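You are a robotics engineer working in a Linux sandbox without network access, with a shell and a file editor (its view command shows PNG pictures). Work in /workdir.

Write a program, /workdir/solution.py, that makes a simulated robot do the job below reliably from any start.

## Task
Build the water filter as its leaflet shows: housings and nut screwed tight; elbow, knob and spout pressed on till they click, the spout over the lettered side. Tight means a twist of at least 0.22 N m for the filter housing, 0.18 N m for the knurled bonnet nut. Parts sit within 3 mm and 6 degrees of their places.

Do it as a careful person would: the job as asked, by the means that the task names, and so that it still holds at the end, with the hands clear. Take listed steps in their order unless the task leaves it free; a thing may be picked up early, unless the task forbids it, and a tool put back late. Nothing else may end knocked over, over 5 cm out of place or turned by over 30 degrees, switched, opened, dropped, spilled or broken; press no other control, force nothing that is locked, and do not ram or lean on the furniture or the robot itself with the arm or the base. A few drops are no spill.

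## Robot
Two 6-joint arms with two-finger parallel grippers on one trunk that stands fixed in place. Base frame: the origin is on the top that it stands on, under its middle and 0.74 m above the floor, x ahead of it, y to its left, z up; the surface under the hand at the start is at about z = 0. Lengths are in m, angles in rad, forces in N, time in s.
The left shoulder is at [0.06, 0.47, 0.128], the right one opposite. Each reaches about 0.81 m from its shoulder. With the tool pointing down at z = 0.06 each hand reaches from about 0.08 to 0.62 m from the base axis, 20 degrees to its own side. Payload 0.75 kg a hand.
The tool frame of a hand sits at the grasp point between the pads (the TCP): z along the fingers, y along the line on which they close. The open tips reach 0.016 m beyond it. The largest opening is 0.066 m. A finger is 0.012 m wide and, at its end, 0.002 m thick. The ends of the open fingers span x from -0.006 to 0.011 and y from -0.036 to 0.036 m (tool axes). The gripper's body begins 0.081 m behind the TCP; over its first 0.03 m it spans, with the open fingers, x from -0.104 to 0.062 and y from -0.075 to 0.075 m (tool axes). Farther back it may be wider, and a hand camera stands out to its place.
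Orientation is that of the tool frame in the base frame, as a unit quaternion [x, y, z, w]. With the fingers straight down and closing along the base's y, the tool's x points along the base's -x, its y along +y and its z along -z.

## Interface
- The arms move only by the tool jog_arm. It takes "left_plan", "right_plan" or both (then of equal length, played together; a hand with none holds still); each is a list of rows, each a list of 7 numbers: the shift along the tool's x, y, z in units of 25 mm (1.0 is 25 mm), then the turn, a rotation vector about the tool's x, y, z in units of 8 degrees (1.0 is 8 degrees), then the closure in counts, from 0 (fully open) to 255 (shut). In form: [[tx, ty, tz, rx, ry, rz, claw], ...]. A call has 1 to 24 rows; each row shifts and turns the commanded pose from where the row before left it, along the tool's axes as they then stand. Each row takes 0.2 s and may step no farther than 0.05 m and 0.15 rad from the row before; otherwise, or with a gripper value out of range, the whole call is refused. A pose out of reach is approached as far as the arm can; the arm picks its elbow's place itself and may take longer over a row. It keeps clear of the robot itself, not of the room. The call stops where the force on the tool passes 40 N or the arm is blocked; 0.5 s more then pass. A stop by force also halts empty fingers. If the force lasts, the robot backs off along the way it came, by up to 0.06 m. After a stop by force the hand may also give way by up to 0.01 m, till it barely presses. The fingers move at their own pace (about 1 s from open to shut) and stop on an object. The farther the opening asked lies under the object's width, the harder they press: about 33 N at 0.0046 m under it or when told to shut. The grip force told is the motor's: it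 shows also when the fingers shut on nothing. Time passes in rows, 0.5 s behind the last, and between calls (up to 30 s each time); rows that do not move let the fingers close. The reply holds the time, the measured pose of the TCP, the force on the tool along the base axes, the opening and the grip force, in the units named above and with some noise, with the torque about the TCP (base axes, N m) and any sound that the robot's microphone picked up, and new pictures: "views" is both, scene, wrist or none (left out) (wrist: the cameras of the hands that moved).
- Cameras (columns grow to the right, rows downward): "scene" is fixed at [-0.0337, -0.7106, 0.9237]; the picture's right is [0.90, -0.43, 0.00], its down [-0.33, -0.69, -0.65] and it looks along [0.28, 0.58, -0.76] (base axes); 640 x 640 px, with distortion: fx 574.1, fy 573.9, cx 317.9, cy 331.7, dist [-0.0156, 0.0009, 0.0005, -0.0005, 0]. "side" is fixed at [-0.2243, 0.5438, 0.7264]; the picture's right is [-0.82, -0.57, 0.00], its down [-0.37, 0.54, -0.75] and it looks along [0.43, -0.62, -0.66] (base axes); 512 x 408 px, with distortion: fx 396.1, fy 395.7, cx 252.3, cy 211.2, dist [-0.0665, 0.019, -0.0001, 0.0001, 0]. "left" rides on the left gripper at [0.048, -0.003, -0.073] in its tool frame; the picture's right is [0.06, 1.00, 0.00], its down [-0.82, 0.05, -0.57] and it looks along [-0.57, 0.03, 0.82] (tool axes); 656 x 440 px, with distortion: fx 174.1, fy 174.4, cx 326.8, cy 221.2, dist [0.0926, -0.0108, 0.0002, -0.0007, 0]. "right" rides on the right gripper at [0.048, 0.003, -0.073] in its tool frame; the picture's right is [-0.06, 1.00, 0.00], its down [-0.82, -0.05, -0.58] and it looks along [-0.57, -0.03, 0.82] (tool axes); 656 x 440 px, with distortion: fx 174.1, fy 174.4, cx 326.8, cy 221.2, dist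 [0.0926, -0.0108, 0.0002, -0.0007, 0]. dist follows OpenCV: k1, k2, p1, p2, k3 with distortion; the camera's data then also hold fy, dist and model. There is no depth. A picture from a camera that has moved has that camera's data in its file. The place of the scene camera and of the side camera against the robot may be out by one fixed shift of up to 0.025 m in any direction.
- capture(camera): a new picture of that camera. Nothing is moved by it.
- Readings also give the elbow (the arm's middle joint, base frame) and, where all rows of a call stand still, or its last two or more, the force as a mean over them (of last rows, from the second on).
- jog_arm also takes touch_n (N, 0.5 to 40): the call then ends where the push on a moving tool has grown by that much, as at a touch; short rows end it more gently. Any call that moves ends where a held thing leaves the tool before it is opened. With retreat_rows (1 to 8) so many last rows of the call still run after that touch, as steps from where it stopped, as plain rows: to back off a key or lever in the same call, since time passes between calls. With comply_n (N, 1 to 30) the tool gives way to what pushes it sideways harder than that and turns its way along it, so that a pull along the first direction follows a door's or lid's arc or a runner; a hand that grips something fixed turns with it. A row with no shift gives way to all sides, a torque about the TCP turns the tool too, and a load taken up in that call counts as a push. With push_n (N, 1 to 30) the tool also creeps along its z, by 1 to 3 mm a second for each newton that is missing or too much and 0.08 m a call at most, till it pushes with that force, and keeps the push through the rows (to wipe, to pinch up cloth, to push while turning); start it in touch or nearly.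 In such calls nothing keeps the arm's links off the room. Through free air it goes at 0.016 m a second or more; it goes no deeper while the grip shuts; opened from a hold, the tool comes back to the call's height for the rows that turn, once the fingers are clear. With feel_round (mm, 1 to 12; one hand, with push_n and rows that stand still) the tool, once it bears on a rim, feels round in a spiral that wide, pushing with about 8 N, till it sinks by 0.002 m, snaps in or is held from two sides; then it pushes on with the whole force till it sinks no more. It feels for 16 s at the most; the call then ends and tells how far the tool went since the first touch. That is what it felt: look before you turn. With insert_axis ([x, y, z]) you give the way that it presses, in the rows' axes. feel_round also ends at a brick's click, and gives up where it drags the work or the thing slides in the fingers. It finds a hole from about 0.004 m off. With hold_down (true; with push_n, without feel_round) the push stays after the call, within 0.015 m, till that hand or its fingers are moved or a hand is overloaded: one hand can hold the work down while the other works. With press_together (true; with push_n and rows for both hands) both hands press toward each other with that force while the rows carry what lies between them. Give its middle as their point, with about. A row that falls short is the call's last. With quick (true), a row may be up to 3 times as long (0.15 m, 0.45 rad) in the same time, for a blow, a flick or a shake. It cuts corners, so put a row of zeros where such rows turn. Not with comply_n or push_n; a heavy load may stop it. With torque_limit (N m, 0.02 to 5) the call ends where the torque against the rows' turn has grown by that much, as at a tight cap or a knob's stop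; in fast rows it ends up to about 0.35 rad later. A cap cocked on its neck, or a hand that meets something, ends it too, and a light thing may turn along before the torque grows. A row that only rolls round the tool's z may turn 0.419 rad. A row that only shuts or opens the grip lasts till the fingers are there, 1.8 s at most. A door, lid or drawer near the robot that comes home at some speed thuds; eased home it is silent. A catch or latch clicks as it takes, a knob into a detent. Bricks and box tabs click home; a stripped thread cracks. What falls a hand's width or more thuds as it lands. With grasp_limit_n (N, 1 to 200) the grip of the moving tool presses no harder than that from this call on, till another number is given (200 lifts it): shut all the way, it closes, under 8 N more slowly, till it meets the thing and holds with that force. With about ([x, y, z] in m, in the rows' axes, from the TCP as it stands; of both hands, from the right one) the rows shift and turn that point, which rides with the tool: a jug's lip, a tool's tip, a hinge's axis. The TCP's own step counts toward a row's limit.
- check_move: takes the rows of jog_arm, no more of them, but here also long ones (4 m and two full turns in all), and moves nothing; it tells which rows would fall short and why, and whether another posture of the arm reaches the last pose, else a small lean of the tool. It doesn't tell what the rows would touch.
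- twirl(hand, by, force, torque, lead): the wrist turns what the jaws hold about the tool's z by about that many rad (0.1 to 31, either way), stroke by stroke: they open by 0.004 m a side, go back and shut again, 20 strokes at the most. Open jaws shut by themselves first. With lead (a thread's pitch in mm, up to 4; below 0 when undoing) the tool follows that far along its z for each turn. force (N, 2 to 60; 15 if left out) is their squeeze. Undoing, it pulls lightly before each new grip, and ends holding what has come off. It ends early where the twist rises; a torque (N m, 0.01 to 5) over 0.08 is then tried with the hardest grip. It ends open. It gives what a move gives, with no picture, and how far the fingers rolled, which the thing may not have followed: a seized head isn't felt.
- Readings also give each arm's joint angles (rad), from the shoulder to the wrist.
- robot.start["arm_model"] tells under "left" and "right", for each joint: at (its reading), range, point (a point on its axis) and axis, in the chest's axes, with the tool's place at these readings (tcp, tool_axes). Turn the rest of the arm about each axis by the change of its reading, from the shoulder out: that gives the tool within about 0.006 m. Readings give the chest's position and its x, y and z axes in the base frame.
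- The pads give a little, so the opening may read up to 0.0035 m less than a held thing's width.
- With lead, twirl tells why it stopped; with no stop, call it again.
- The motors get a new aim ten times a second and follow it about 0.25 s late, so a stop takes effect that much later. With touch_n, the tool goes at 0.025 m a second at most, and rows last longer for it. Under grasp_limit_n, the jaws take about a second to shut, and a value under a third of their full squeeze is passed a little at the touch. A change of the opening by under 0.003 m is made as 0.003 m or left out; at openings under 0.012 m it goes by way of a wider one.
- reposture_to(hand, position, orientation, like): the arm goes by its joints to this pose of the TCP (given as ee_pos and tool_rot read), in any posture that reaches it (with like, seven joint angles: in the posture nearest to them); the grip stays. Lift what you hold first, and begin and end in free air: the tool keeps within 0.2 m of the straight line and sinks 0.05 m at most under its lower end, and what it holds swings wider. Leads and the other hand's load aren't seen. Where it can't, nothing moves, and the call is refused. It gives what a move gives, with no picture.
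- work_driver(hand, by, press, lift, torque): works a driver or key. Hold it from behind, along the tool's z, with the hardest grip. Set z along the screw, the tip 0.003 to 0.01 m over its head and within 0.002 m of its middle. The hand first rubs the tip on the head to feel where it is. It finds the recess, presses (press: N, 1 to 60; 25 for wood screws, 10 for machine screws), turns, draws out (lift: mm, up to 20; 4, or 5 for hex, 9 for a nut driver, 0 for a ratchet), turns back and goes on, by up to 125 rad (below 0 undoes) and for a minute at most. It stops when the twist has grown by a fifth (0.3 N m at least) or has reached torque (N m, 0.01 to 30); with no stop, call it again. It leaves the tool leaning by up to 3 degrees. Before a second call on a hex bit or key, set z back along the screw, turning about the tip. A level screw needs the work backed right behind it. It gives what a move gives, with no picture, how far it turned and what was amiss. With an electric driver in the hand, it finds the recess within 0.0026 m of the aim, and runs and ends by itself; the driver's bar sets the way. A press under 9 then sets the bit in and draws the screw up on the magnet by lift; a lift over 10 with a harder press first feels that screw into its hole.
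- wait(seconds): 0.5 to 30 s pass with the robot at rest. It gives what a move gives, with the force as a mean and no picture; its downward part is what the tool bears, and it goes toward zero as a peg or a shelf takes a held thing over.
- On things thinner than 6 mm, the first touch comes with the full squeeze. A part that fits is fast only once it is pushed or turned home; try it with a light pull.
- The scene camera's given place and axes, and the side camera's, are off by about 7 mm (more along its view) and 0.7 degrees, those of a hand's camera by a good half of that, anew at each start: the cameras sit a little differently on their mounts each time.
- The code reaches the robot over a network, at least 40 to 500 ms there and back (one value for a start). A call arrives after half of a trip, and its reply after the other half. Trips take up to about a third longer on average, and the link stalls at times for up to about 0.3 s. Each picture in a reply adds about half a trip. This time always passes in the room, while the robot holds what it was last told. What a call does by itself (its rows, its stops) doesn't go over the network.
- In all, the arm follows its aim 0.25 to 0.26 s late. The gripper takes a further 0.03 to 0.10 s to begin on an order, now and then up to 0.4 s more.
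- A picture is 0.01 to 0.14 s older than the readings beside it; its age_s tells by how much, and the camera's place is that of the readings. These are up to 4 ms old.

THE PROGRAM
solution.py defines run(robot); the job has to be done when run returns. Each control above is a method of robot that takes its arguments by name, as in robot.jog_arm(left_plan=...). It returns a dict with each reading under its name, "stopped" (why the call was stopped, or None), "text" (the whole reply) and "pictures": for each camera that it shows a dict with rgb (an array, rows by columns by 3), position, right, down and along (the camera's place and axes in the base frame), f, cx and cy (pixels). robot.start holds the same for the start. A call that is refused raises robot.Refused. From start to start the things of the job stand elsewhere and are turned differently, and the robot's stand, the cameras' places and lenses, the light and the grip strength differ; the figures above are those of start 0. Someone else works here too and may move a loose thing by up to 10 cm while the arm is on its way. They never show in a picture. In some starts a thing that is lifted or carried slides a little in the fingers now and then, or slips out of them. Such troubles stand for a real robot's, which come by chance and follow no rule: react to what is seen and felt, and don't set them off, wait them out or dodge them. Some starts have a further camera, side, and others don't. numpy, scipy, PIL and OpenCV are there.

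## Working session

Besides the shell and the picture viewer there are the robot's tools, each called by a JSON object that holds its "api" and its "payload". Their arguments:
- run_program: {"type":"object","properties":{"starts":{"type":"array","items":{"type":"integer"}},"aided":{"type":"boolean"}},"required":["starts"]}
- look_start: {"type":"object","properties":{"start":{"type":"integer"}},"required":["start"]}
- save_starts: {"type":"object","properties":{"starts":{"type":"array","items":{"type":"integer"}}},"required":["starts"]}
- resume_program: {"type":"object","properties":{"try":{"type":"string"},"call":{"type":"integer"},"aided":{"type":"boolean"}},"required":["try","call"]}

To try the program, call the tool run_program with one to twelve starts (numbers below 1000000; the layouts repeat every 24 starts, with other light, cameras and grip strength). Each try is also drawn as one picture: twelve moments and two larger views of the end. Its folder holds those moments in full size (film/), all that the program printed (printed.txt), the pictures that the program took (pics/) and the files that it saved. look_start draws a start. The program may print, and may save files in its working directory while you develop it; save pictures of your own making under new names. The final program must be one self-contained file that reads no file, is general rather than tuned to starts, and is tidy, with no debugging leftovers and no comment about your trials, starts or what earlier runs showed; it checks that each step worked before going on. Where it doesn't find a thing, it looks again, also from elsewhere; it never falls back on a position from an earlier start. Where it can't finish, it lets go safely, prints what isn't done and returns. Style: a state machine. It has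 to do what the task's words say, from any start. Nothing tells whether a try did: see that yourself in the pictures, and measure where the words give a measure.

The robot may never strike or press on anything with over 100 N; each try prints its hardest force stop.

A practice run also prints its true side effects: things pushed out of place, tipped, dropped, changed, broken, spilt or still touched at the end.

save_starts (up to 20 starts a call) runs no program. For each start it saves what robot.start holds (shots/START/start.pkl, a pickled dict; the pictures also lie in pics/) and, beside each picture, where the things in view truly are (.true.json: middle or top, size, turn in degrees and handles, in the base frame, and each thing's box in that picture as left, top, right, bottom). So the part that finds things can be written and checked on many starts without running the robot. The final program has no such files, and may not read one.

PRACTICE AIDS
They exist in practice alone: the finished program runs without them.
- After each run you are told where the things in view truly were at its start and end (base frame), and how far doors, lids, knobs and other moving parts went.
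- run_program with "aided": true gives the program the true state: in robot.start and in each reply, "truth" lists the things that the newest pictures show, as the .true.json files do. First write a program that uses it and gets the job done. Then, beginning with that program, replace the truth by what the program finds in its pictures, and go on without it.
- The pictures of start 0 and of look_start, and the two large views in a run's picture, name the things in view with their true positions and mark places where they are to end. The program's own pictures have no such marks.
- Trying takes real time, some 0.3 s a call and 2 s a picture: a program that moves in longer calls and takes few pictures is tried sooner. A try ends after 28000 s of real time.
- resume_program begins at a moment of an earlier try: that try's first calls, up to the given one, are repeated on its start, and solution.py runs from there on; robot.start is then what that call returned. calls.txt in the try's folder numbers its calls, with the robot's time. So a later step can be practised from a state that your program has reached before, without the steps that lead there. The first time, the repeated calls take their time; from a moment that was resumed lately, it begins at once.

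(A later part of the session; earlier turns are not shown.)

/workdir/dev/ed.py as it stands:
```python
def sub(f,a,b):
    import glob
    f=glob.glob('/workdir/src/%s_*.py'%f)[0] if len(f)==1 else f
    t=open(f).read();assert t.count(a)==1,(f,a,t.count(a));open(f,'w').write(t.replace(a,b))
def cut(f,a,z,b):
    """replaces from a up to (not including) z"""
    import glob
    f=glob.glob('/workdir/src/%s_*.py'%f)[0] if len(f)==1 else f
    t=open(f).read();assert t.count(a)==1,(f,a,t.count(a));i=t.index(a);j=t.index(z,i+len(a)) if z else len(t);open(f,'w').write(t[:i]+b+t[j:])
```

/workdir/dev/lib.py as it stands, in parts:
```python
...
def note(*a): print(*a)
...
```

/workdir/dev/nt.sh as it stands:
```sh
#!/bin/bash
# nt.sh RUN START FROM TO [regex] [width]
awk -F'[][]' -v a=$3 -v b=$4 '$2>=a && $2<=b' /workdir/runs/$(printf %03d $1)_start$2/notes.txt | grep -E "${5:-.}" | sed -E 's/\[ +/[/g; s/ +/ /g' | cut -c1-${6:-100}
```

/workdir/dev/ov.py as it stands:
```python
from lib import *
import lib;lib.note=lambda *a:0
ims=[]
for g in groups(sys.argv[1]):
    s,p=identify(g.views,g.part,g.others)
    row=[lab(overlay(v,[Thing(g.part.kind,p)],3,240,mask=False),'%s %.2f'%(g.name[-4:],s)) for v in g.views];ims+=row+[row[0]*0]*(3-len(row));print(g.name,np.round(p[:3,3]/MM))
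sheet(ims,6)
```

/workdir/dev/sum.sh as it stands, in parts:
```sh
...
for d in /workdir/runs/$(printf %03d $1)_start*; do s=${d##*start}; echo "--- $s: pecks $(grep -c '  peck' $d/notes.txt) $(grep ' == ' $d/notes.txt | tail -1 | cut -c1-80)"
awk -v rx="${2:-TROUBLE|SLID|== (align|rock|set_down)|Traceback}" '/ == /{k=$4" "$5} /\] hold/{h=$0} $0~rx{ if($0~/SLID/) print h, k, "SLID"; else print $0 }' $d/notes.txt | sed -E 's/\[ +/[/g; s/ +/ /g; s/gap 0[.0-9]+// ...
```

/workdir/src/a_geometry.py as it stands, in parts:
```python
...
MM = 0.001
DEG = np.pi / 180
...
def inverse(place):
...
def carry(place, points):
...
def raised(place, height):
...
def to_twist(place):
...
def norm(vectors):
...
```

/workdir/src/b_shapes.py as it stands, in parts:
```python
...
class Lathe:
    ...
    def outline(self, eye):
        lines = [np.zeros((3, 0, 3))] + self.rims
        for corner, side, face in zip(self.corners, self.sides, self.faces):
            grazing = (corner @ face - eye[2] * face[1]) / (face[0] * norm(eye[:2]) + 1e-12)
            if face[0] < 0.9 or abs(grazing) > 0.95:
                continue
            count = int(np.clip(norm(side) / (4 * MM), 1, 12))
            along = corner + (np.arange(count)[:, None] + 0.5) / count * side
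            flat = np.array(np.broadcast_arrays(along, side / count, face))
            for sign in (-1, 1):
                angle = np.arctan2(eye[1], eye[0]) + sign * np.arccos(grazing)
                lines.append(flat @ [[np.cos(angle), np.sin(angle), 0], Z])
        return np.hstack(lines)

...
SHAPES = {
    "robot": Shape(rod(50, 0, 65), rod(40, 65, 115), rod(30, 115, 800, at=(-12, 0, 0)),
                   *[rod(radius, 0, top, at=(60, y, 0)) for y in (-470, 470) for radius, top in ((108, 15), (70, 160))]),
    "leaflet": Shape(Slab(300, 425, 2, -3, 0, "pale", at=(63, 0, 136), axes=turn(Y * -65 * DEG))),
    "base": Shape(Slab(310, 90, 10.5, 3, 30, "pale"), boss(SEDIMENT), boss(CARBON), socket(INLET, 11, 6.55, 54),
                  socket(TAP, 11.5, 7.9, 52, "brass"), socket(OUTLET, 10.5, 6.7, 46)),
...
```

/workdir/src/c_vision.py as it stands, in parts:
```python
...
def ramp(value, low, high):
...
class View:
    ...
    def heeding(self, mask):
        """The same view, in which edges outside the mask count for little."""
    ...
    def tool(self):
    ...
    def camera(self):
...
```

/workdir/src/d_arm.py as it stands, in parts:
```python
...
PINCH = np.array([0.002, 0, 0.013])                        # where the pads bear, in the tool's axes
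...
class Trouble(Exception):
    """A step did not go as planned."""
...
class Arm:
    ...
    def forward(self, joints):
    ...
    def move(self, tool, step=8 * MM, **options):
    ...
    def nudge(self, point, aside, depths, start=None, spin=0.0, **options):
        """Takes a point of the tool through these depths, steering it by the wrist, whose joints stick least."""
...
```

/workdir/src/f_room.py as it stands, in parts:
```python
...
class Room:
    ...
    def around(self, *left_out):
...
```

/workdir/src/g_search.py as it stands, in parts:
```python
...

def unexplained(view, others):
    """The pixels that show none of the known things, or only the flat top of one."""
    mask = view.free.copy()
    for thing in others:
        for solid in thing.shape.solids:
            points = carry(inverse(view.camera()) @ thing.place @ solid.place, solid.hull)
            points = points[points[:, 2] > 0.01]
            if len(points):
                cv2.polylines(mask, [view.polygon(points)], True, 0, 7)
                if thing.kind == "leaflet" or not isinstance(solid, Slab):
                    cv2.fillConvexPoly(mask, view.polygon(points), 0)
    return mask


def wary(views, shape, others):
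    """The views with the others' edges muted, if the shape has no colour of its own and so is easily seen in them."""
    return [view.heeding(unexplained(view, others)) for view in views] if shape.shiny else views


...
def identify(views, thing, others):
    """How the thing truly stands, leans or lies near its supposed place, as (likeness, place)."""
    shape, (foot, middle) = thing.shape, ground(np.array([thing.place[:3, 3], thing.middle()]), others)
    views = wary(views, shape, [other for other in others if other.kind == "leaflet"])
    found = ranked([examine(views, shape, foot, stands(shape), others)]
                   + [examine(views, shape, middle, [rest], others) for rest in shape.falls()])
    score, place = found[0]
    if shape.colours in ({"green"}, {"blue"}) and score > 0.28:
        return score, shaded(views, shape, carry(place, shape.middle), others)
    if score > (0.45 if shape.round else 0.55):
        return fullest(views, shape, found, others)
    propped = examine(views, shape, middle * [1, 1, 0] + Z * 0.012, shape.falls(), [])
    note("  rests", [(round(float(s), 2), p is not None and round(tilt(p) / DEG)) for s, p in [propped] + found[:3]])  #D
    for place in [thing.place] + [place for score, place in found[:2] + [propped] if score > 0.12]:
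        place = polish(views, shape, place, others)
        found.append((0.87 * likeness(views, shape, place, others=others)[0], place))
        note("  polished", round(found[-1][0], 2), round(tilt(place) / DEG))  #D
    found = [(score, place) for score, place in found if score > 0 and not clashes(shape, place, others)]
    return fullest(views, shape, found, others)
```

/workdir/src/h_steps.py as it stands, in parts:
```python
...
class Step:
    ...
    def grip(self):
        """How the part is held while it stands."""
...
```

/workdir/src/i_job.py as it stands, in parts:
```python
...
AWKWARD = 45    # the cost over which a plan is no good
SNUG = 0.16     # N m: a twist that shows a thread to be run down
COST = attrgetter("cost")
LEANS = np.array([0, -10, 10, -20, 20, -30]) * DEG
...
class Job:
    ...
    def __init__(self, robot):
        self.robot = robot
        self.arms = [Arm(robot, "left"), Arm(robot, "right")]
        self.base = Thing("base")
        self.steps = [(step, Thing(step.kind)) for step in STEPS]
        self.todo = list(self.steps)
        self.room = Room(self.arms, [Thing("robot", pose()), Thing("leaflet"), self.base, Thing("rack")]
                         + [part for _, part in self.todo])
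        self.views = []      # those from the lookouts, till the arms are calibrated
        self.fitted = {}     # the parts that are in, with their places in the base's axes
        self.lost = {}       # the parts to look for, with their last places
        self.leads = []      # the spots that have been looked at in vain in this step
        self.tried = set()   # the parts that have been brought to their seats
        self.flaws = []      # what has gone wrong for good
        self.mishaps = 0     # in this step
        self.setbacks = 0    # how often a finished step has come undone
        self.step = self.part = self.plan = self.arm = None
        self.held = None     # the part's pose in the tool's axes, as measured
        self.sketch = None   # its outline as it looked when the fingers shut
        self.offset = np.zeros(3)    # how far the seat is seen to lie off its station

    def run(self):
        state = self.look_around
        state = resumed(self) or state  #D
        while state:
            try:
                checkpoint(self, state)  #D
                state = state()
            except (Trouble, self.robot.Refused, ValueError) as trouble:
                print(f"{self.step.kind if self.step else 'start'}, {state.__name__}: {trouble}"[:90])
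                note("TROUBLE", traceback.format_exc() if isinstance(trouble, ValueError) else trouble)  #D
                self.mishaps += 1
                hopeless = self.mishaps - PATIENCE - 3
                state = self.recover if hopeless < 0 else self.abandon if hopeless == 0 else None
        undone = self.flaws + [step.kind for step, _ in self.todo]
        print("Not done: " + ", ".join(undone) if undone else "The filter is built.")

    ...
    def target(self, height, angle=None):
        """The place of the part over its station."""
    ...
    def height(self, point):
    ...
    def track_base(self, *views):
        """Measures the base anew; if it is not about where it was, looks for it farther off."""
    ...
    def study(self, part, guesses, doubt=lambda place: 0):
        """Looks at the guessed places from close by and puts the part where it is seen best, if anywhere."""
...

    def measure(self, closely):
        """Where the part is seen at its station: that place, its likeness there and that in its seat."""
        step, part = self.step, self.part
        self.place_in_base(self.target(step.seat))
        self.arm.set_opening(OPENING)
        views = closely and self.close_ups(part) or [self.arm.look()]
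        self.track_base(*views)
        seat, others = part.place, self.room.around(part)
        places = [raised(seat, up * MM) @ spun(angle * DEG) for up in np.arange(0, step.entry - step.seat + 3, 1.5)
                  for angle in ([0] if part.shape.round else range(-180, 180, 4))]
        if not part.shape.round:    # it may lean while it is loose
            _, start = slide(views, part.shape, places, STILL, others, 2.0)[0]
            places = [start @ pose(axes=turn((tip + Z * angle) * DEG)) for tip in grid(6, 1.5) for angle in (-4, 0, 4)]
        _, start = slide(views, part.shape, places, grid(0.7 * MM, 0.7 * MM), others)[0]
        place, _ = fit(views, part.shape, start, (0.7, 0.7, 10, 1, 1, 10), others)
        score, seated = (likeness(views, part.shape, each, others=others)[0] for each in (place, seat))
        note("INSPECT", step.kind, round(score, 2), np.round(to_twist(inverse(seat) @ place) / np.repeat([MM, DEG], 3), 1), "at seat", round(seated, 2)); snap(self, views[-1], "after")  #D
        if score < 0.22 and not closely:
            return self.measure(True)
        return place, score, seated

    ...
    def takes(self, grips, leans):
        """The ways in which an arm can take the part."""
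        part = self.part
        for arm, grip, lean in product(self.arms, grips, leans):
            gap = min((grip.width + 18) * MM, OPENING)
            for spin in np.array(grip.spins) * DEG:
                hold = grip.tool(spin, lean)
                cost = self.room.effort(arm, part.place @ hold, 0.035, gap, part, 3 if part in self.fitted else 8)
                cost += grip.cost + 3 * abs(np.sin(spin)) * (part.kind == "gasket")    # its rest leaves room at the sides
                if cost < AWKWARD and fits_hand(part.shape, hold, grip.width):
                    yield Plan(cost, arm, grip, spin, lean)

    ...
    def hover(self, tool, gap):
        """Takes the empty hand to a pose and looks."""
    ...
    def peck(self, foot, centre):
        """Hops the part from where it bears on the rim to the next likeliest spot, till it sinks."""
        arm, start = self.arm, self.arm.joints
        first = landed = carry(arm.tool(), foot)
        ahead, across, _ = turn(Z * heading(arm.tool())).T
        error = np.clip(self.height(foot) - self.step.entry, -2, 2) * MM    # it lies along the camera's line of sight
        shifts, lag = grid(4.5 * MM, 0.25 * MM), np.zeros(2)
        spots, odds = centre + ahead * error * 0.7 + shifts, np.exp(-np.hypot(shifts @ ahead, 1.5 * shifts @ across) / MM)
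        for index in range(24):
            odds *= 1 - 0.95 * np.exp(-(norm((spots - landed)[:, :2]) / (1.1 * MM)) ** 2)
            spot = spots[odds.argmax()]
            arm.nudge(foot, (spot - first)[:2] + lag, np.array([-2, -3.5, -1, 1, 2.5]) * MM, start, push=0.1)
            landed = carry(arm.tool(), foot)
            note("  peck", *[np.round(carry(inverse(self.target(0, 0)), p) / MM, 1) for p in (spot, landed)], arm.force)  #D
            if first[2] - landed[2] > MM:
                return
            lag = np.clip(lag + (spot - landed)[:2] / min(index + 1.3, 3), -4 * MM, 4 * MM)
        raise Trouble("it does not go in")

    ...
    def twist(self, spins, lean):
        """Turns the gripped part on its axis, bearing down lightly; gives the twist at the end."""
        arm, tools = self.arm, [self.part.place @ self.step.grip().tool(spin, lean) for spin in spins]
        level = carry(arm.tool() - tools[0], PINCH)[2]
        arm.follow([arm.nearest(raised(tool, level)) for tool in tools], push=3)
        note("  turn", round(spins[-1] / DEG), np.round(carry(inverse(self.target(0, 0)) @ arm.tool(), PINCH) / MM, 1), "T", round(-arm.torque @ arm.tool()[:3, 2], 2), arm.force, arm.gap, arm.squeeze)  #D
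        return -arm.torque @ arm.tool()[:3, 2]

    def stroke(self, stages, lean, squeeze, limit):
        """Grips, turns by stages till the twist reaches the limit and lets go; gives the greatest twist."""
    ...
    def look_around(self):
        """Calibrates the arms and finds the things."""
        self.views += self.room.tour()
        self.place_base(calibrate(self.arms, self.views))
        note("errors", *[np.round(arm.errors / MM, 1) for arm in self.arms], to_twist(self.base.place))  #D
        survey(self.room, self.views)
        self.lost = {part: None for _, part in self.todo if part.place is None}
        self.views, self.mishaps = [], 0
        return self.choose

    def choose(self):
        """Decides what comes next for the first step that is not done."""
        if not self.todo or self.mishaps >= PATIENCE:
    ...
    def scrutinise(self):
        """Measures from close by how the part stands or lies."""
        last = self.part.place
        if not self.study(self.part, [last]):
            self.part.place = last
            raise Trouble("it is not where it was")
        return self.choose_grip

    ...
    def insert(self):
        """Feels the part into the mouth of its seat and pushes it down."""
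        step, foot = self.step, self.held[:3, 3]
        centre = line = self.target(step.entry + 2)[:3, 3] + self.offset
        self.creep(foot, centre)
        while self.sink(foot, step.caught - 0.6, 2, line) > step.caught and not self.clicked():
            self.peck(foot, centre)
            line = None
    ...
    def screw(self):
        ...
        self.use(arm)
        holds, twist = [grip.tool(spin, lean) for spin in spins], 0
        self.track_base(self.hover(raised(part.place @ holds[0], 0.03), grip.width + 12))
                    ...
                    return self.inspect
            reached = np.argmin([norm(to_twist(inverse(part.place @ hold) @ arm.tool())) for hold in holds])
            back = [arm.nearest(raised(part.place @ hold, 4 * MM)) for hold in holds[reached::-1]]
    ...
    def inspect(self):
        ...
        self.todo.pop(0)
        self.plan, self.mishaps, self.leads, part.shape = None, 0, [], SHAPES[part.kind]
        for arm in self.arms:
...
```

View /workdir/view/a.png

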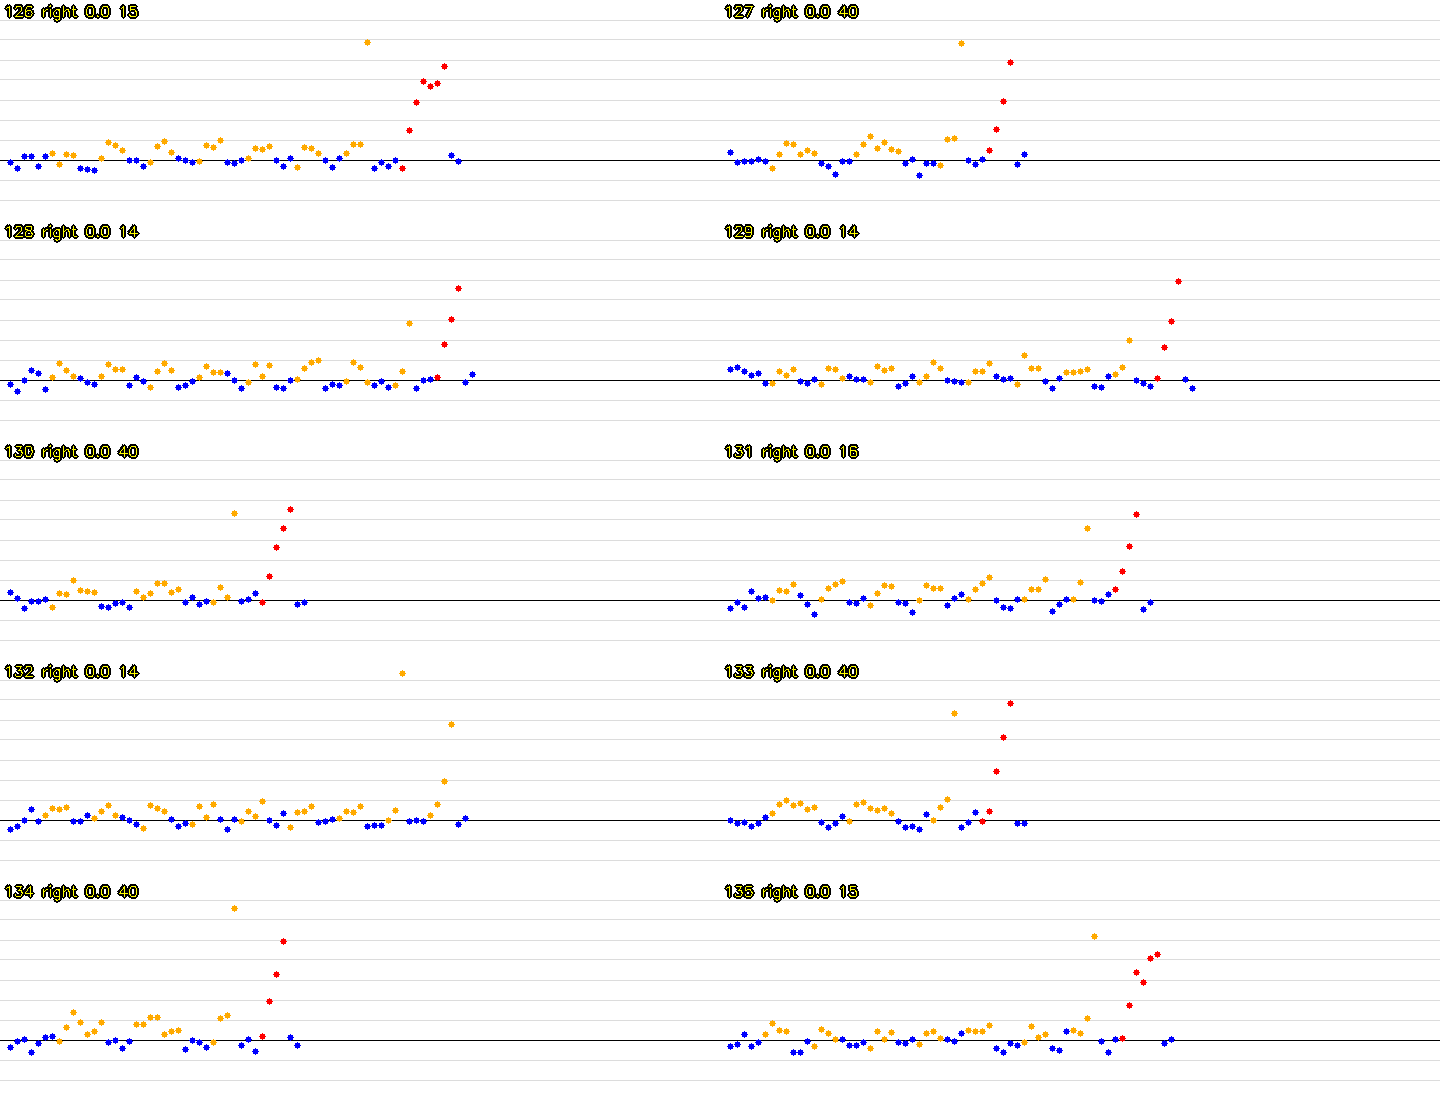

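```bash
cd /workdir/dev && export OMP_NUM_THREADS=1 OPENBLAS_NUM_THREADS=1 && python ov.py '052_start129 bonnet nut #(975|1011|1062|1112|1178|1366)'; ./nt.sh 52 129 926 1178 'lead|STUDY' 80; for s in 134 135; do grep -E -B2 "TROUBLE" ../runs/052_start$s/notes.txt | grep -v SAID| sed -E 's/\[ +/[/g; s/ +/ /g; s/array//g' | cut -c1-110;  grep -E "STUDY|found (bon|col|sto)" ../runs/052_start$s/notes.txt | sed -E 's/\[ +/[/g; s/ +/ /g; s/array//g' | cut -c1-110; done
```

```text
052_start129 bonnet nut #975 [ 203. -112.   45.]
052_start129 bonnet nut #1011 [159.  11.  47.]
052_start129 bonnet nut #1062 [154.  18.  46.]
052_start129 bonnet nut #1112 [159.  26.  46.]
052_start129 bonnet nut #1178 [ 203. -111.   45.]
052_start129 bonnet nut #1366 [ 203. -111.   44.]
[938] lead 0.16 [164. 2. 46.] 90
[938] lead 0.13 [214. -91. 46.] 90
[975] STUDY bonnet nut 0.36 (array([162., 26., 46.]), 90)
[1011] STUDY bonnet nut 0.41 (array([166., 11., 47.]), 90)
[1038] lead 0.28 [158. -33. 17.] 90
[1062] STUDY bonnet nut 0.4 (array([161., 18., 46.]), 90)
[1088] lead 0.22 [158. -33. 16.] 90
[1112] STUDY bonnet nut 0.6 (array([166., 25., 47.]), 90)
[1139] lead 0.14 [160. -2. 47.] 90
[1164] STUDY bonnet nut -inf False
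[677] part moved [3.9 -3.7 -0. -0. 0. 0. ] [0.006]
[677] TROUBLE it is not where it was
[58] found stopper 0.5 [263. -407. 14.]
[58] found stopper 0.48 [262. -357. 14.]
[58] found bonnet nut 0.66 [334. -200. -0.]
[58] found collar 0.67 [126. -303. 0.]
[108] STUDY elbow 0.49 (([260., -290., 29.]), 0)
[705] STUDY bonnet nut 0.66 (([414., -157., 7.]), 0)
[941] STUDY spout 0.62 (([242., -463., 72.]), 0)
[737] gap 0.0205
[737] TROUBLE the fingers did not close on it
--
[803] hold [1.3 0.3 7.6 -0.2 3.3 0.3] [0.1 0.25] gap 0.0124
[803] SLID
[803] TROUBLE it has given way in the fingers
--
[1224] turn 435 [13.3 0.2 46.8] T 0.14 [1.2 -12.1 9.1] 0.0285 17.8
[1225] TROUBLE stopped in row 6 (right hand): the held thing left the tool; the commanded pose is now the meas
--
[1396] part moved [-8.7 11.2 -0. 0.2 -0. 0. ] [0.004]
[1396] TROUBLE it is not where it was
--
[1501] travel 21 margin 2 ends [19. 20.]
[1502] TROUBLE stopped in row 5 (right hand): the held thing left the tool; the commanded pose is now the meas
[58] found stopper 0.51 [251. -433. 13.]
[58] found stopper 0.2 [234. -468. 13.]
[58] found bonnet nut 0.65 [331. -253. -1.]
[58] found collar 0.59 [129. -278. -0.]
[146] STUDY spout 0.37 (([227., -536., 20.]), 91)
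[238] STUDY elbow 0.35 (([242., -466., 31.]), 90)
[306] STUDY stopper 0.41 (([287., -509., 33.]), 48)
[357] STUDY elbow 0.35 (([242., -466., 31.]), 90)
[433] STUDY elbow 0.33 (([379., -120., 9.]), 90)
[443] STUDY elbow 0.33 (([379., -120., 9.]), 90)
[776] STUDY stopper 0.47 (([282., -508., 33.]), 48)
[1291] STUDY bonnet nut -inf False
[1421] STUDY collar 0.59 (([122., -221., 8.]), 0)
[1477] STUDY spout 0.39 (([224., -537., 19.]), 92)
[1560] STUDY spout 0.39 (([257., -586., 15.]), 78)
[1570] STUDY spout 0.39 (([258., -586., 14.]), 78)
```

View /workdir/view/a.png

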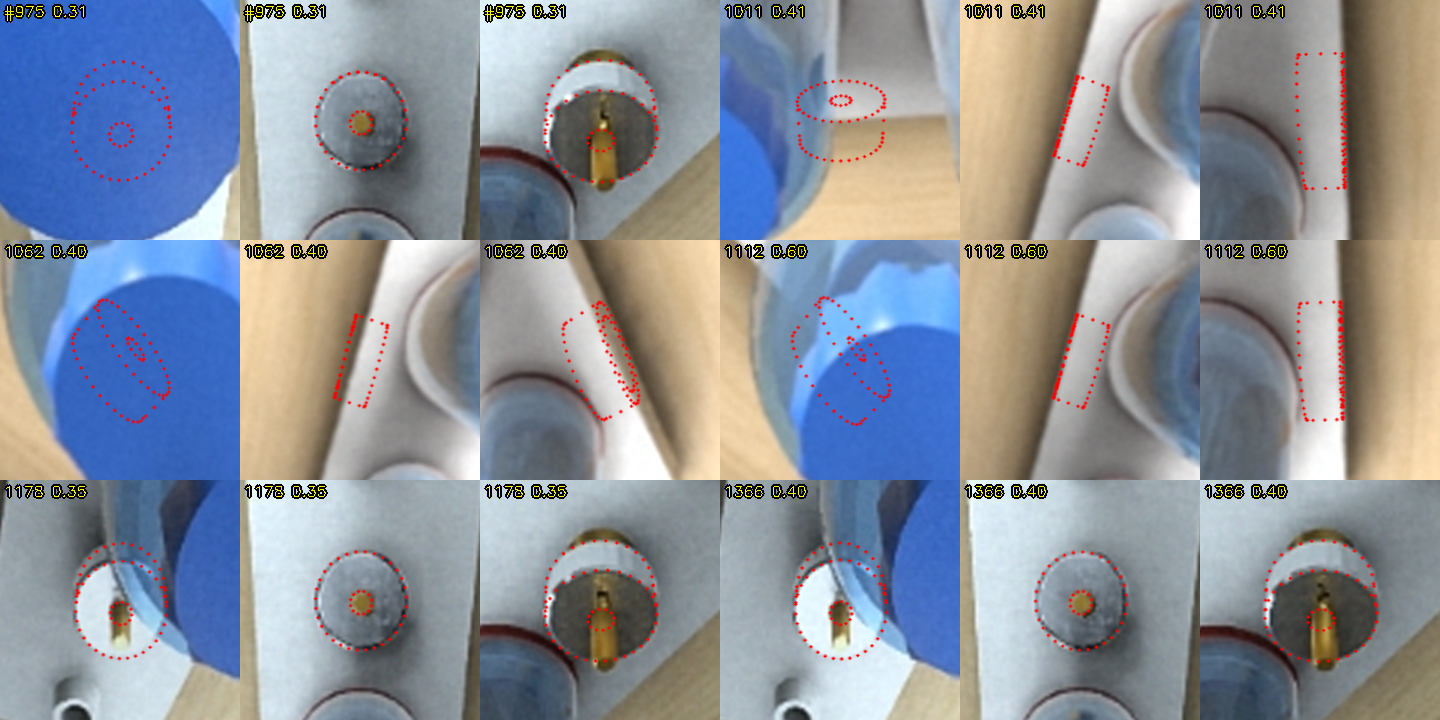

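```bash
cd /workdir/dev && export OMP_NUM_THREADS=1 OPENBLAS_NUM_THREADS=1 && cat > _e.py <<'E'
from ed import *
# edge-on rings along a plate's edge
sub('g','''def unexplained(view, others):
    """The pixels that show none of the known things, or only the flat top of one."""
    mask = view.free.copy()
    for thing in others:
        for solid in thing.shape.solids:
            points = carry(inverse(view.camera()) @ thing.place @ solid.place, solid.hull)
            points = points[points[:, 2] > 0.01]
            if len(points):
''','''def unexplained(view, others, kinds=(Lathe, Slab)):
    """The pixels that show none of the known things' solids, or only the flat top of one."""
    mask = view.free.copy()
    for thing in others:
        for solid in thing.shape.solids:
            points = carry(inverse(view.camera()) @ thing.place @ solid.place, solid.hull)
            points = points[points[:, 2] > 0.01]
            if len(points) and isinstance(solid, kinds):
''')
sub('g','''def wary(views, shape, others):''','''def wary(views, shape, others, *kinds):''')
sub('g','view.heeding(unexplained(view, others))','view.heeding(unexplained(view, others, *kinds))')
sub('g','''[other for other in others if other.kind == "leaflet"])''','''[other for other in others if shape.round or other.kind == "leaflet"], Slab)''')
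# insertion
sub('i','step.caught - 0.6, 2, line','step.caught - 2, 2, line')
sub('i','''            arm.nudge(foot, (spot - first)[:2] + lag, np.array([-2, -3.5, -1, 1, 2.5]) * MM, start, push=0.1)
''','''            push = 0.1 + ramp(index, 4, 20) * self.step.squeeze / 6    # it may be in the mouth already, but stick
            arm.nudge(foot, (spot - first)[:2] + lag, np.array([-2, -3.5, -1, 1, 2.5 + push / 2]) * MM, start, push=0.1)
''')
sub('i','''            push = 0.1 + ramp(index, 4, 20) * self.step.squeeze / 6    # it may be in the mouth already, but stick
            arm.nudge(foot, (spot - first)[:2] + lag, np.array([-2, -3.5, -1, 1, 2.5 + push / 2]) * MM, start, push=0.1)
''','''            depth = 2.5 + ramp(index, 3, 15) * self.step.squeeze / 12    # it may be in the mouth already, but stick
            arm.nudge(foot, (spot - first)[:2] + lag, np.array([-2, -3.5, -1, 1, depth]) * MM, start, push=0.1)
''')
sub('i','if first[2] - landed[2] > MM:','if first[2] - landed[2] > MM or self.height(foot) < self.step.caught:')
# bumps
sub('i','''        self.tried = set() ''','''        self.bumps = []      # the poses in which a hand has met something in this step
        self.tried = set() ''')
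sub('i','''                self.mishaps += 1
                hopeless''','''                self.mishaps += 1
                if isinstance(trouble, Blocked) and self.arm:
                    self.bumps.append(self.arm.tool())
                hopeless''')
sub('i','''                if cost < AWKWARD and fits_hand''','''                cost += 8 * sum(norm(to_twist(inverse(bump) @ part.place @ hold)) < 0.8 for bump in self.bumps)
                if cost < AWKWARD and fits_hand''')
sub('i','self.plan, self.mishaps, self.leads, part.shape = None, 0, [], SHAPES[part.kind]','self.plan, self.mishaps, self.leads, self.bumps, part.shape = None, 0, [], [], SHAPES[part.kind]')
# the spout is measured before anything is taken from beside it
sub('i','''    def measure(self, closely):''','''    def confirm(self, part):
        """Measures the part from close by; gives whether it is seen about where it was."""
        last = part.place
        if self.study(part, [last]):
            return True
        part.place = last
        return False

    def measure(self, closely):''')
cut('i','''        last = self.part.place
        if not self.study(self.part, [last]):''','''            raise Trouble("it is not where it was")''','''        if not self.confirm(self.part):
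''')
sub('i','''        self.lost = {part: None for _, part in self.todo if part.place is None}
        self.views, self.mishaps = [], 0
''','''        self.lost = {part: None for _, part in self.todo if part.place is None}
        self.views, self.mishaps = [], 0
        for thing in self.room.around():
            if thing.kind == "spout":    # its arch may hang over its neighbours
                self.confirm(thing)
''')
# screwing
sub('i','''        note("  turn", round(spins[-1] / DEG), np.round(carry(inverse(self.target(0, 0)) @ arm.tool(), PINCH) / MM, 1), "T", round(-arm.torque @ arm.tool()[:3, 2], 2), arm.force, arm.gap, arm.squeeze)  #D
        return -arm.torque @ arm.tool()[:3, 2]''','''        note("  turn", round(spins[-1] / DEG), np.round(carry(inverse(self.target(0, 0)) @ arm.tool(), PINCH) / MM, 1), "T", round(-arm.torque @ arm.forward(arm.joints)[:3, 2], 2), arm.force, arm.gap, arm.squeeze)  #D
        return -arm.torque @ arm.forward(arm.joints)[:3, 2]''')
cut('i','''        holds, twist = [grip.tool''','''            reached = np.argmin''','''        holds, snug, proofs = [grip.tool(spin, lean) for spin in spins], False, 0
        self.track_base(self.hover(raised(part.place @ holds[0], 0.03), grip.width + 12))
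        arm.move(raised(part.place @ holds[0], 6 * MM))
        for turns in np.arange(0, 7, np.ptp(spins) / (2 * np.pi)):
            if snug:
                twist = self.stroke(spins[0] - np.arange(1, 15)[:, None] * DEG, lean, 200, step.torque + 2 * DRAG)
                snug, proofs = twist > SNUG, proofs + (twist > step.torque + DRAG)
                if twist > step.torque + 2 * DRAG or proofs == 3:
                    arm.move(raised(arm.tool(), 0.04))
                    return self.inspect
            else:    # the light grip may slip at the thread's end, so less and less twist is taken as its sign
                sign = SNUG * ramp(turns, 4.5, 1.5)
                snug = self.stroke(np.array_split(spins[1:], len(spins) // 7 + 1 + bool(lean)), lean, 20, sign) > sign
''')
sub('i','''COST = attrgetter''','''DRAG = 0.1      # N m: how much of the twist that is read may be the wrist's own friction
COST = attrgetter''')
E
python _e.py; python ev.py '052_start1(29|34|35) (bonnet|collar)' > /tmp/a.txt & python ev.py '051.*(bonnet|collar)' > /tmp/b.txt; wait; cat /tmp/a.txt /tmp/b.txt
```

```text
129 bonnet nut #949 0.35 (77, -1) | true NONE   10s
129 bonnet nut #962 0.00 False | true NONE   11s
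129 bonnet nut #975 0.31 (3, 117) | true NONE   10s
129 bonnet nut #1011 0.22 (84, -2) | true NONE   16s
129 bonnet nut #1051 0.00 False | true NONE   6s
129 bonnet nut #1112 0.25 (85, -1) | true NONE   11s
129 bonnet nut #1153 0.15 (85, -8) | true NONE   11s
129 bonnet nut #1164 0.09 (44, -6) | true NONE   10s
129 bonnet nut #1178 0.35 (2, 162) | true NONE   16s
134 bonnet nut #705 0.66 (0, 2) | true NONE   1s
134 bonnet nut #865 0.38 (2, -8) | true NONE   11s
135 bonnet nut #1254 0.16 (66, 4) | true NONE   6s
135 bonnet nut #1265 0.21 (90, -28) | true NONE   16s
135 bonnet nut #1277 0.17 (90, -133) | true NONE   12s
135 bonnet nut #1291 0.28 (8, -134) | true NONE   18s
135 bonnet nut #1304 0.26 (7, -157) | true NONE   19s
135 bonnet nut #1359 0.39 (3, -90) | true NONE   21s
135 collar #1421 0.59 (0, 126) | true NONE   1s
135 collar #1466 0.39 (3, 22) | true NONE   14s
120 bonnet nut #163 0.50 (0, 26) | true 0 [ 2.  1. -0.]  1s
120 bonnet nut #210 0.55 (180, 12) | true 180 [ 2.  2. -0.]  1s
120 bonnet nut #251 0.38 (90, -44) | true 90 [ 2.  1. -0.]  15s
120 bonnet nut #263 0.00 False | true NONE   13s
120 bonnet nut #274 0.00 False | true NONE   10s
120 bonnet nut #328 0.58 (0, 168) | true 0 [ 2.  1. -0.]  1s
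120 bonnet nut #369 0.10 (0, 144) | true 0 [ 2.  1. -0.]  5s
120 bonnet nut #382 0.00 False | true NONE   6s
120 bonnet nut #392 0.02 (90, -3) | true NONE   5s
120 bonnet nut #402 0.21 (21, 135) | true NONE   14s
120 bonnet nut #471 0.57 (0, -52) | true 0 [ 3.  1. -0.]  1s
120 bonnet nut #512 0.59 (0, -94) | true 0 [ 2.  1. -0.]  1s
120 bonnet nut #551 0.54 (0, 174) | true 0 [ 2.  1. -0.]  1s
120 bonnet nut #679 0.33 (4, 75) | true 0 [2. 1. 1.]  14s
121 collar #99 0.55 (0, 53) | true 0 [-6.  2. -0.]  1s
121 collar #140 0.46 (8, -69) | true 0 [-5.  3. -1.]  9s
123 collar #98 0.52 (0, 167) | true 0 [ 4. -1.  0.]  1s
123 collar #141 0.61 (0, 130) | true 0 [ 5. -1. -0.]  1s
123 collar #183 0.63 (180, -51) | true 180 [ 5. -2. -0.]  1s
123 collar #227 0.59 (180, -44) | true 180 [ 3.  2. -0.]  1s
123 collar #275 0.60 (180, -48) | true 180 [ 2.  2. -0.]  1s
123 collar #328 0.37 (100, -89) | true 99 [ 2.  2. -1.]  11s
123 collar #342 0.00 False | true NONE   11s
123 collar #356 0.00 False | true NONE   7s
123 collar #366 0.38 (100, -90) | true 99 [ 2.  2. -1.]  18s
123 collar #405 0.36 (100, -82) | true 99 [ 2.  2. -1.]  13s
123 collar #417 0.06 (109, 90) | true NONE   13s
123 collar #431 0.00 False | true NONE   8s
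123 collar #442 0.35 (100, -81) | true 99 [ 3.  1. -1.]  18s
123 collar #485 0.56 (0, 73) | true 0 [2. 2. 0.]  1s
123 collar #529 0.61 (0, 158) | true 0 [ 2.  0. -0.]  1s
123 collar #570 0.53 (0, 129) | true 0 [ 3.  1. -0.]  1s
123 collar #609 0.45 (1, -28) | true 0 [ 3. -0. -1.]  14s
```

```bash
cd /workdir/dev && export OMP_NUM_THREADS=1 OPENBLAS_NUM_THREADS=1 && cat > _e.py <<'E'
from ed import *
sub('b','''        lines = [np.zeros((3, 0, 3))] + self.rims
''','''        lines = [np.zeros((3, 0, 3))]
        for points, tangents, normals in self.rims:    # seen edge on, rims fall on one another and count for less
            slant = abs(eye[2] - points[0, 2]) / norm(eye)
            lines.append(np.array([points, tangents * min(0.2 + 3.5 * slant, 1), normals]))
''')
E
python _e.py; ./nt.sh 51 120 360 471 'rests|polish|STUDY|TRUTH' 100 | head; python ev.py '052_start1(29|35) bonnet nut #(949|975|1011|1112|1265)' > /tmp/a.txt & python ev.py '051.*(nut #251|collar #(328|405)|stopper #(364|308)|116 elbow #355)' > /tmp/b.txt; wait; cat /tmp/a.txt /tmp/b.txt; python ov.py '051_start120 bonnet nut #369|052_start129 bonnet nut #949'
```

```text
[369] rests [(0.07, 90), (0.1, 0), (0.1, 90), (0.06, 180)]
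[369] polished 0.09 3
[382] rests [(0.07, 90), (0.12, 90), (0.08, 0), (0.06, 180)]
[382] polished 0.37 65
[382] polished 0.38 65
[392] rests [(0.02, 90), (0.02, 90), (0.01, 180), (0.01, 0)]
[392] polished 0.01 55
[392] STUDY bonnet nut -inf False
[392] TRUTH bonnet nut [(array([359., -181., 7.]), 0, 173.0)]
[471] STUDY bonnet nut 0.57 (array([362., -180., 7.]), 0)
129 bonnet nut #949 0.22 (90, 0) | true NONE   11s
129 bonnet nut #975 0.31 (3, 117) | true NONE   11s
129 bonnet nut #1011 0.11 (180, -134) | true NONE   18s
129 bonnet nut #1112 0.22 (76, 1) | true NONE   12s
135 bonnet nut #1265 0.17 (98, -29) | true NONE   15s
116 elbow #355 0.29 (90, 162) | true 90 [-2.  1.  0.]  20s
120 bonnet nut #251 0.38 (90, -44) | true 90 [ 2.  1. -0.]  16s
123 collar #328 0.38 (100, -90) | true 99 [ 2.  2. -1.]  12s
123 collar #405 0.38 (100, -82) | true 99 [ 2.  2. -1.]  9s
124 stopper #308 0.58 (0, 136) | true 0 [-0.  1.  1.]  2s
124 stopper #364 0.38 (90, -179) | true 90 [0. 2. 0.]  13s
051_start120 bonnet nut #369 [322. -81.  16.]
052_start129 bonnet nut #949 [155.  14.  46.]
```

View /workdir/view/a.png

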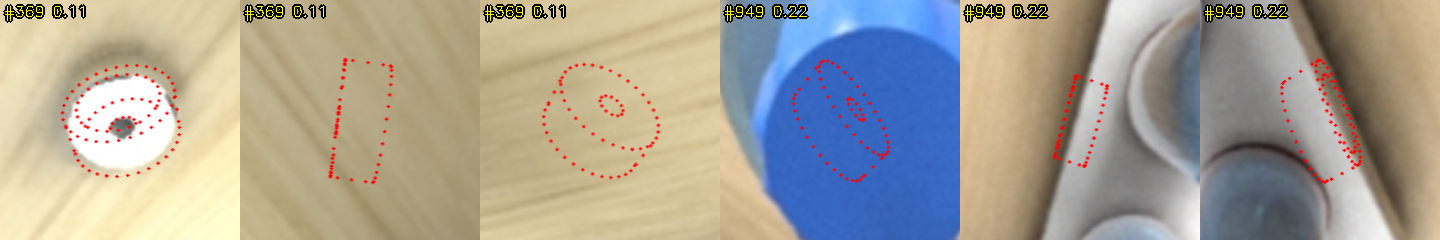

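```bash
cd /workdir && python build.py final && (python -m pyflakes solution.py 2>&1 | head); awk 'length>120{n++} length>124{print FILENAME":"FNR": "length} END{print n, "over 120"}' solution.py; grep -nE "#D|note\(|snap\(|truth|pickle|open\(" solution.py | head; cat src/a_geometry.py src/e_calibration.py; cat build.py
```

```text
2290 lines
python3.13: No module named pyflakes
solution.py:1721: 128
14 over 120
"""Builds the water filter of the leaflet with two arms and their hand cameras.

The arms' readings are first calibrated against the filter base. Each part is then
found by matching its model to the pictures, picked, measured in the fingers, set
in, fastened and looked at again. The class Job at the end is the state machine.
Poses are 4 x 4 matrices in the base frame; lengths are metres unless marked MM.
"""
import copy
import re
from dataclasses import dataclass, replace
from functools import lru_cache, partial
from itertools import product
from operator import attrgetter

import cv2
import numpy as np
from scipy.optimize import least_squares
from scipy.spatial.transform import Rotation

# ---------------------------------------------------------------- geometry

MM = 0.001
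DEG = np.pi / 180
X, Y, Z = np.eye(3)


def turn(vector):
    """The rotation matrix of a rotation vector."""
    return cv2.Rodrigues(np.asarray(vector, float))[0]


def pose(at=(0, 0, 0), axes=np.eye(3)):
    result = np.eye(4)
    result[:3, :3], result[:3, 3] = axes, at
    return result


def spun(angle):
    return pose(axes=turn(Z * angle))


def inverse(place):
    return pose(-place[:3, 3] @ place[:3, :3], place[:3, :3].T)


def carry(place, points):
    return points @ place[:3, :3].T + place[:3, 3]


def raised(place, height):
    return pose(Z * height) @ place


def from_twist(twist):
    return pose(twist[:3], turn(twist[3:]))


def to_twist(place):
    return np.r_[place[:3, 3], Rotation.from_matrix(place[:3, :3]).as_rotvec()]


def norm(vectors):
    return np.linalg.norm(vectors, axis=-1)


def unit(vectors):
    return vectors / (norm(vectors)[..., None] + 1e-12)


def wrap(angle):
    return (angle + np.pi) % (2 * np.pi) - np.pi


def heading(place):
    return np.arctan2(place[1, 0], place[0, 0])


def tilt(place):
    return np.arccos(np.clip(place[2, 2], -1, 1))


def swing(start, end):
    """The shortest rotation that takes one direction into another."""
    across = np.cross(start, end) + Y * 1e-9
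    return turn(unit(across * 1e6) * np.arctan2(norm(across), start @ end))


def about(point, axes):
    """The motion that turns things about a point."""
    return pose(point, axes) @ pose(-point)


def pointing(yaw, lean=0.0):
    """Tool axes with the fingers down; a lean below 0 lowers the camera's side."""
    return turn(Z * yaw) @ turn(Y * (np.pi + lean))
# ------------------------------------------------------------- calibration


class Sighting:
    """Where one view has the base or its own fingers, in the camera's axes, and how surely."""

    def __init__(self, view, shape, place, slack):
        reaches = (20, 20, 16, 12) * (shape is not OPEN_FINGERS) + (9, 7, 5, 4, 3, 2, 2)
        place, information = fit([view], shape, place, slack, frame=place, reaches=reaches)
        values, vectors = np.linalg.eigh((information + information.T) / 2)
        self.view, self.shape, self.sureness = view, shape, (vectors * np.sqrt(abs(values))).T
        self.seen = inverse(view.camera()) @ place
        in_sight = match(view, shape, place, np.zeros((1, 3)))[1, 0]
        self.score = likeness([view], shape, place)[0] * min(in_sight / (100 if shape is SHAPES["base"] else 1), 1)

    def misfit(self, base):
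        place = self.view.tool() if self.shape is OPEN_FINGERS else base
        return self.sureness @ to_twist(inverse(self.view.camera() @ self.seen) @ place)


def best_sighting(view, shape, guesses, shifts, slack):
    """The likeliest sighting near the guessed places, as a list that is empty if none convinces."""
    tries = [Sighting(view, shape, place, slack) for _, place in slide([view], shape, guesses, shifts, blur=2.0)[:3]]
    best = max(tries, key=lambda sighting: sighting.score)
    return [best] if best.score > 0.33 else []


def sight_base(view, base, doubt):
    """Looks for the base near its expected place; a doubt of 2 suits an arm not yet calibrated."""
    steps = range(-doubt, doubt + 1)
    guesses = [raised(base, up * 0.011) @ spun(about * 4 * DEG) for up in steps for about in steps]
    return best_sighting(view, SHAPES["base"], guesses, grid(0.005 + 0.02 * doubt, 5 * MM), (30, 30, 20, 4, 4, 8))


def spot_base(views):
    """The rough place of the base, from the views over the middle of the table."""
    views = sorted(views, key=lambda view: abs(view.tool()[1, 3]))[:6]
    shifts, found = grid(0.15, 12 * MM), []
    for angle in np.arange(0, 360, 7.5) * DEG:
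        place = pose([0.2, 0, 0]) @ spun(angle)
        edges, length, colour, area = sum(match(view, SHAPES["base"], place, shifts, blur=5.0) for view in views)
        scores = edges / (length + 5) * colour ** 2 / (area + 1)
        found.append((scores.max(), pose(shifts[scores.argmax()]) @ place))
    return ranked(found)[0][1]


def sight_fingers(views):
    """The open fingers stand out in the median of a camera's pictures."""
    view = copy.copy(views[0])
    view.rgb, view.free = np.median([v.rgb for v in views], axis=0), np.ones_like(view.free)
    tool = view.tool()
    return best_sighting(view, OPEN_FINGERS, [tool @ pose(Z * z * MM) for z in range(-15, 16, 5)],
                         grid(10 * MM, MM, tool[:3, 0], tool[:3, 1]), (5, 5, 8, 1, 1, 1))


def adjust(arms, sightings, base):
    """Sets the arms' errors so that all sightings agree; gives the place of the base."""

    def placed(values):
        for arm, errors in zip(arms, values[3:].reshape(len(arms), -1)):
            arm.errors = errors * ERROR_SPREAD
        return pose([values[0], values[1], 0]) @ spun(values[2])

    def misfits(values):
        place = placed(values)
        each = [sighting.misfit(place) for sighting in sightings]
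        return np.concatenate([values[:3] - start[:3], values[3:]] + [e / (1 + e @ e / 16) ** 0.35 for e in each])

    start = np.concatenate([base[:2, 3], [heading(base)]] + [arm.errors / ERROR_SPREAD for arm in arms])
    return placed(least_squares(misfits, start, x_scale="jac", max_nfev=20, ftol=1e-4).x)


def balance_colours(arm, views, base):
    """Sets the camera's gains so that the white plate of the base shows no tint."""
    plate = SHAPES["base"].solids[0]
    colours = []
    for view in views:
        pixels = view.pixels(carry(inverse(view.camera()) @ base @ plate.place, plate.skin[:1]))
        colours += list(sample(view.rgb, pixels)[sample(view.free, pixels) > 0.99])
    white = np.median(unit(np.float32(colours)), axis=0)
    arm.balance = white.mean() / white
    View.colour_map.cache_clear()


def calibrate(arms, views):
    """Finds the errors of both arms from their views, in rounds that search ever closer."""
    fingers = [s for arm in arms for s in sight_fingers([view for view in views if view.arm is arm])]
    adjust(arms, fingers, pose())
    for view in views:
        view.free = view.beside_fingers()
    base, best = spot_base(views), {}
    note("rough", to_twist(base), len(fingers))  #D
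    for doubt in (2, 1, 0):
        for view in views:
            if view not in best or doubt == 0:
                best.update({view: sighting for sighting in sight_base(view, base, doubt)})
        if doubt == 2:
            best = {s.view: s for arm in arms
                    for s in sorted((s for s in best.values() if s.view.arm is arm), key=lambda s: -s.score)[:4]}
        base = adjust(arms, fingers + list(best.values()), base)
        note("chi", np.round([norm(s.misfit(base)) for s in fingers + list(best.values())], 1))  #D
        best = {view: sighting for view, sighting in best.items() if norm(sighting.misfit(base)) < 7}
    for arm in arms:
        if sum(view.arm is arm for view in best) < 4:
            raise Trouble("the base is not seen clearly enough")
        balance_colours(arm, [view for view in best if view.arm is arm], base)
    return adjust(arms, fingers + list(best.values()), base)
"""python build.py [final | dev [extra.py]]: joins src/*.py into solution.py; lines ending in #D are for development only."""
import sys,glob,re
def text(dev):
    t='\n\n'.join(open(f).read().strip('\n')+'\n' for f in sorted(glob.glob('/workdir/src/?_*.py')))
    if not dev: t=''.join(l for l in t.splitlines(True) if not l.rstrip().endswith('#D'))
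    return t
if __name__=='__main__':
    dev=sys.argv[1]!='final';t=text(dev)
    if dev: t+='\n\n'+open('/workdir/dev/hooks.py').read()+''.join('\n'+open(f).read() for f in sys.argv[2:])
    open('/workdir/solution.py','w').write(t);compile(t,'solution.py','exec');print(len(t.splitlines()),'lines')
```

```bash
cd /workdir && ls && wc -l src/*.py solution.py && awk 'length>120 {print FILENAME": "FNR": "length}' solution.py
```

```text
bak
build.py
data
dev
pics
runs
shots
solution.py
src
start0
view
    95 src/a_geometry.py
   278 src/b_shapes.py
   266 src/c_vision.py
   224 src/d_arm.py
   107 src/e_calibration.py
   173 src/f_room.py
   221 src/g_search.py
   115 src/h_steps.py
   837 src/i_job.py
  2290 solution.py
  4606 total
solution.py: 322: 121
solution.py: 838: 123
solution.py: 1281: 121
solution.py: 1592: 122
solution.py: 1613: 122
solution.py: 1672: 122
solution.py: 1698: 121
solution.py: 1721: 128
solution.py: 1835: 121
solution.py: 1857: 122
solution.py: 1870: 122
solution.py: 1912: 124
solution.py: 2056: 123
solution.py: 2108: 121
```

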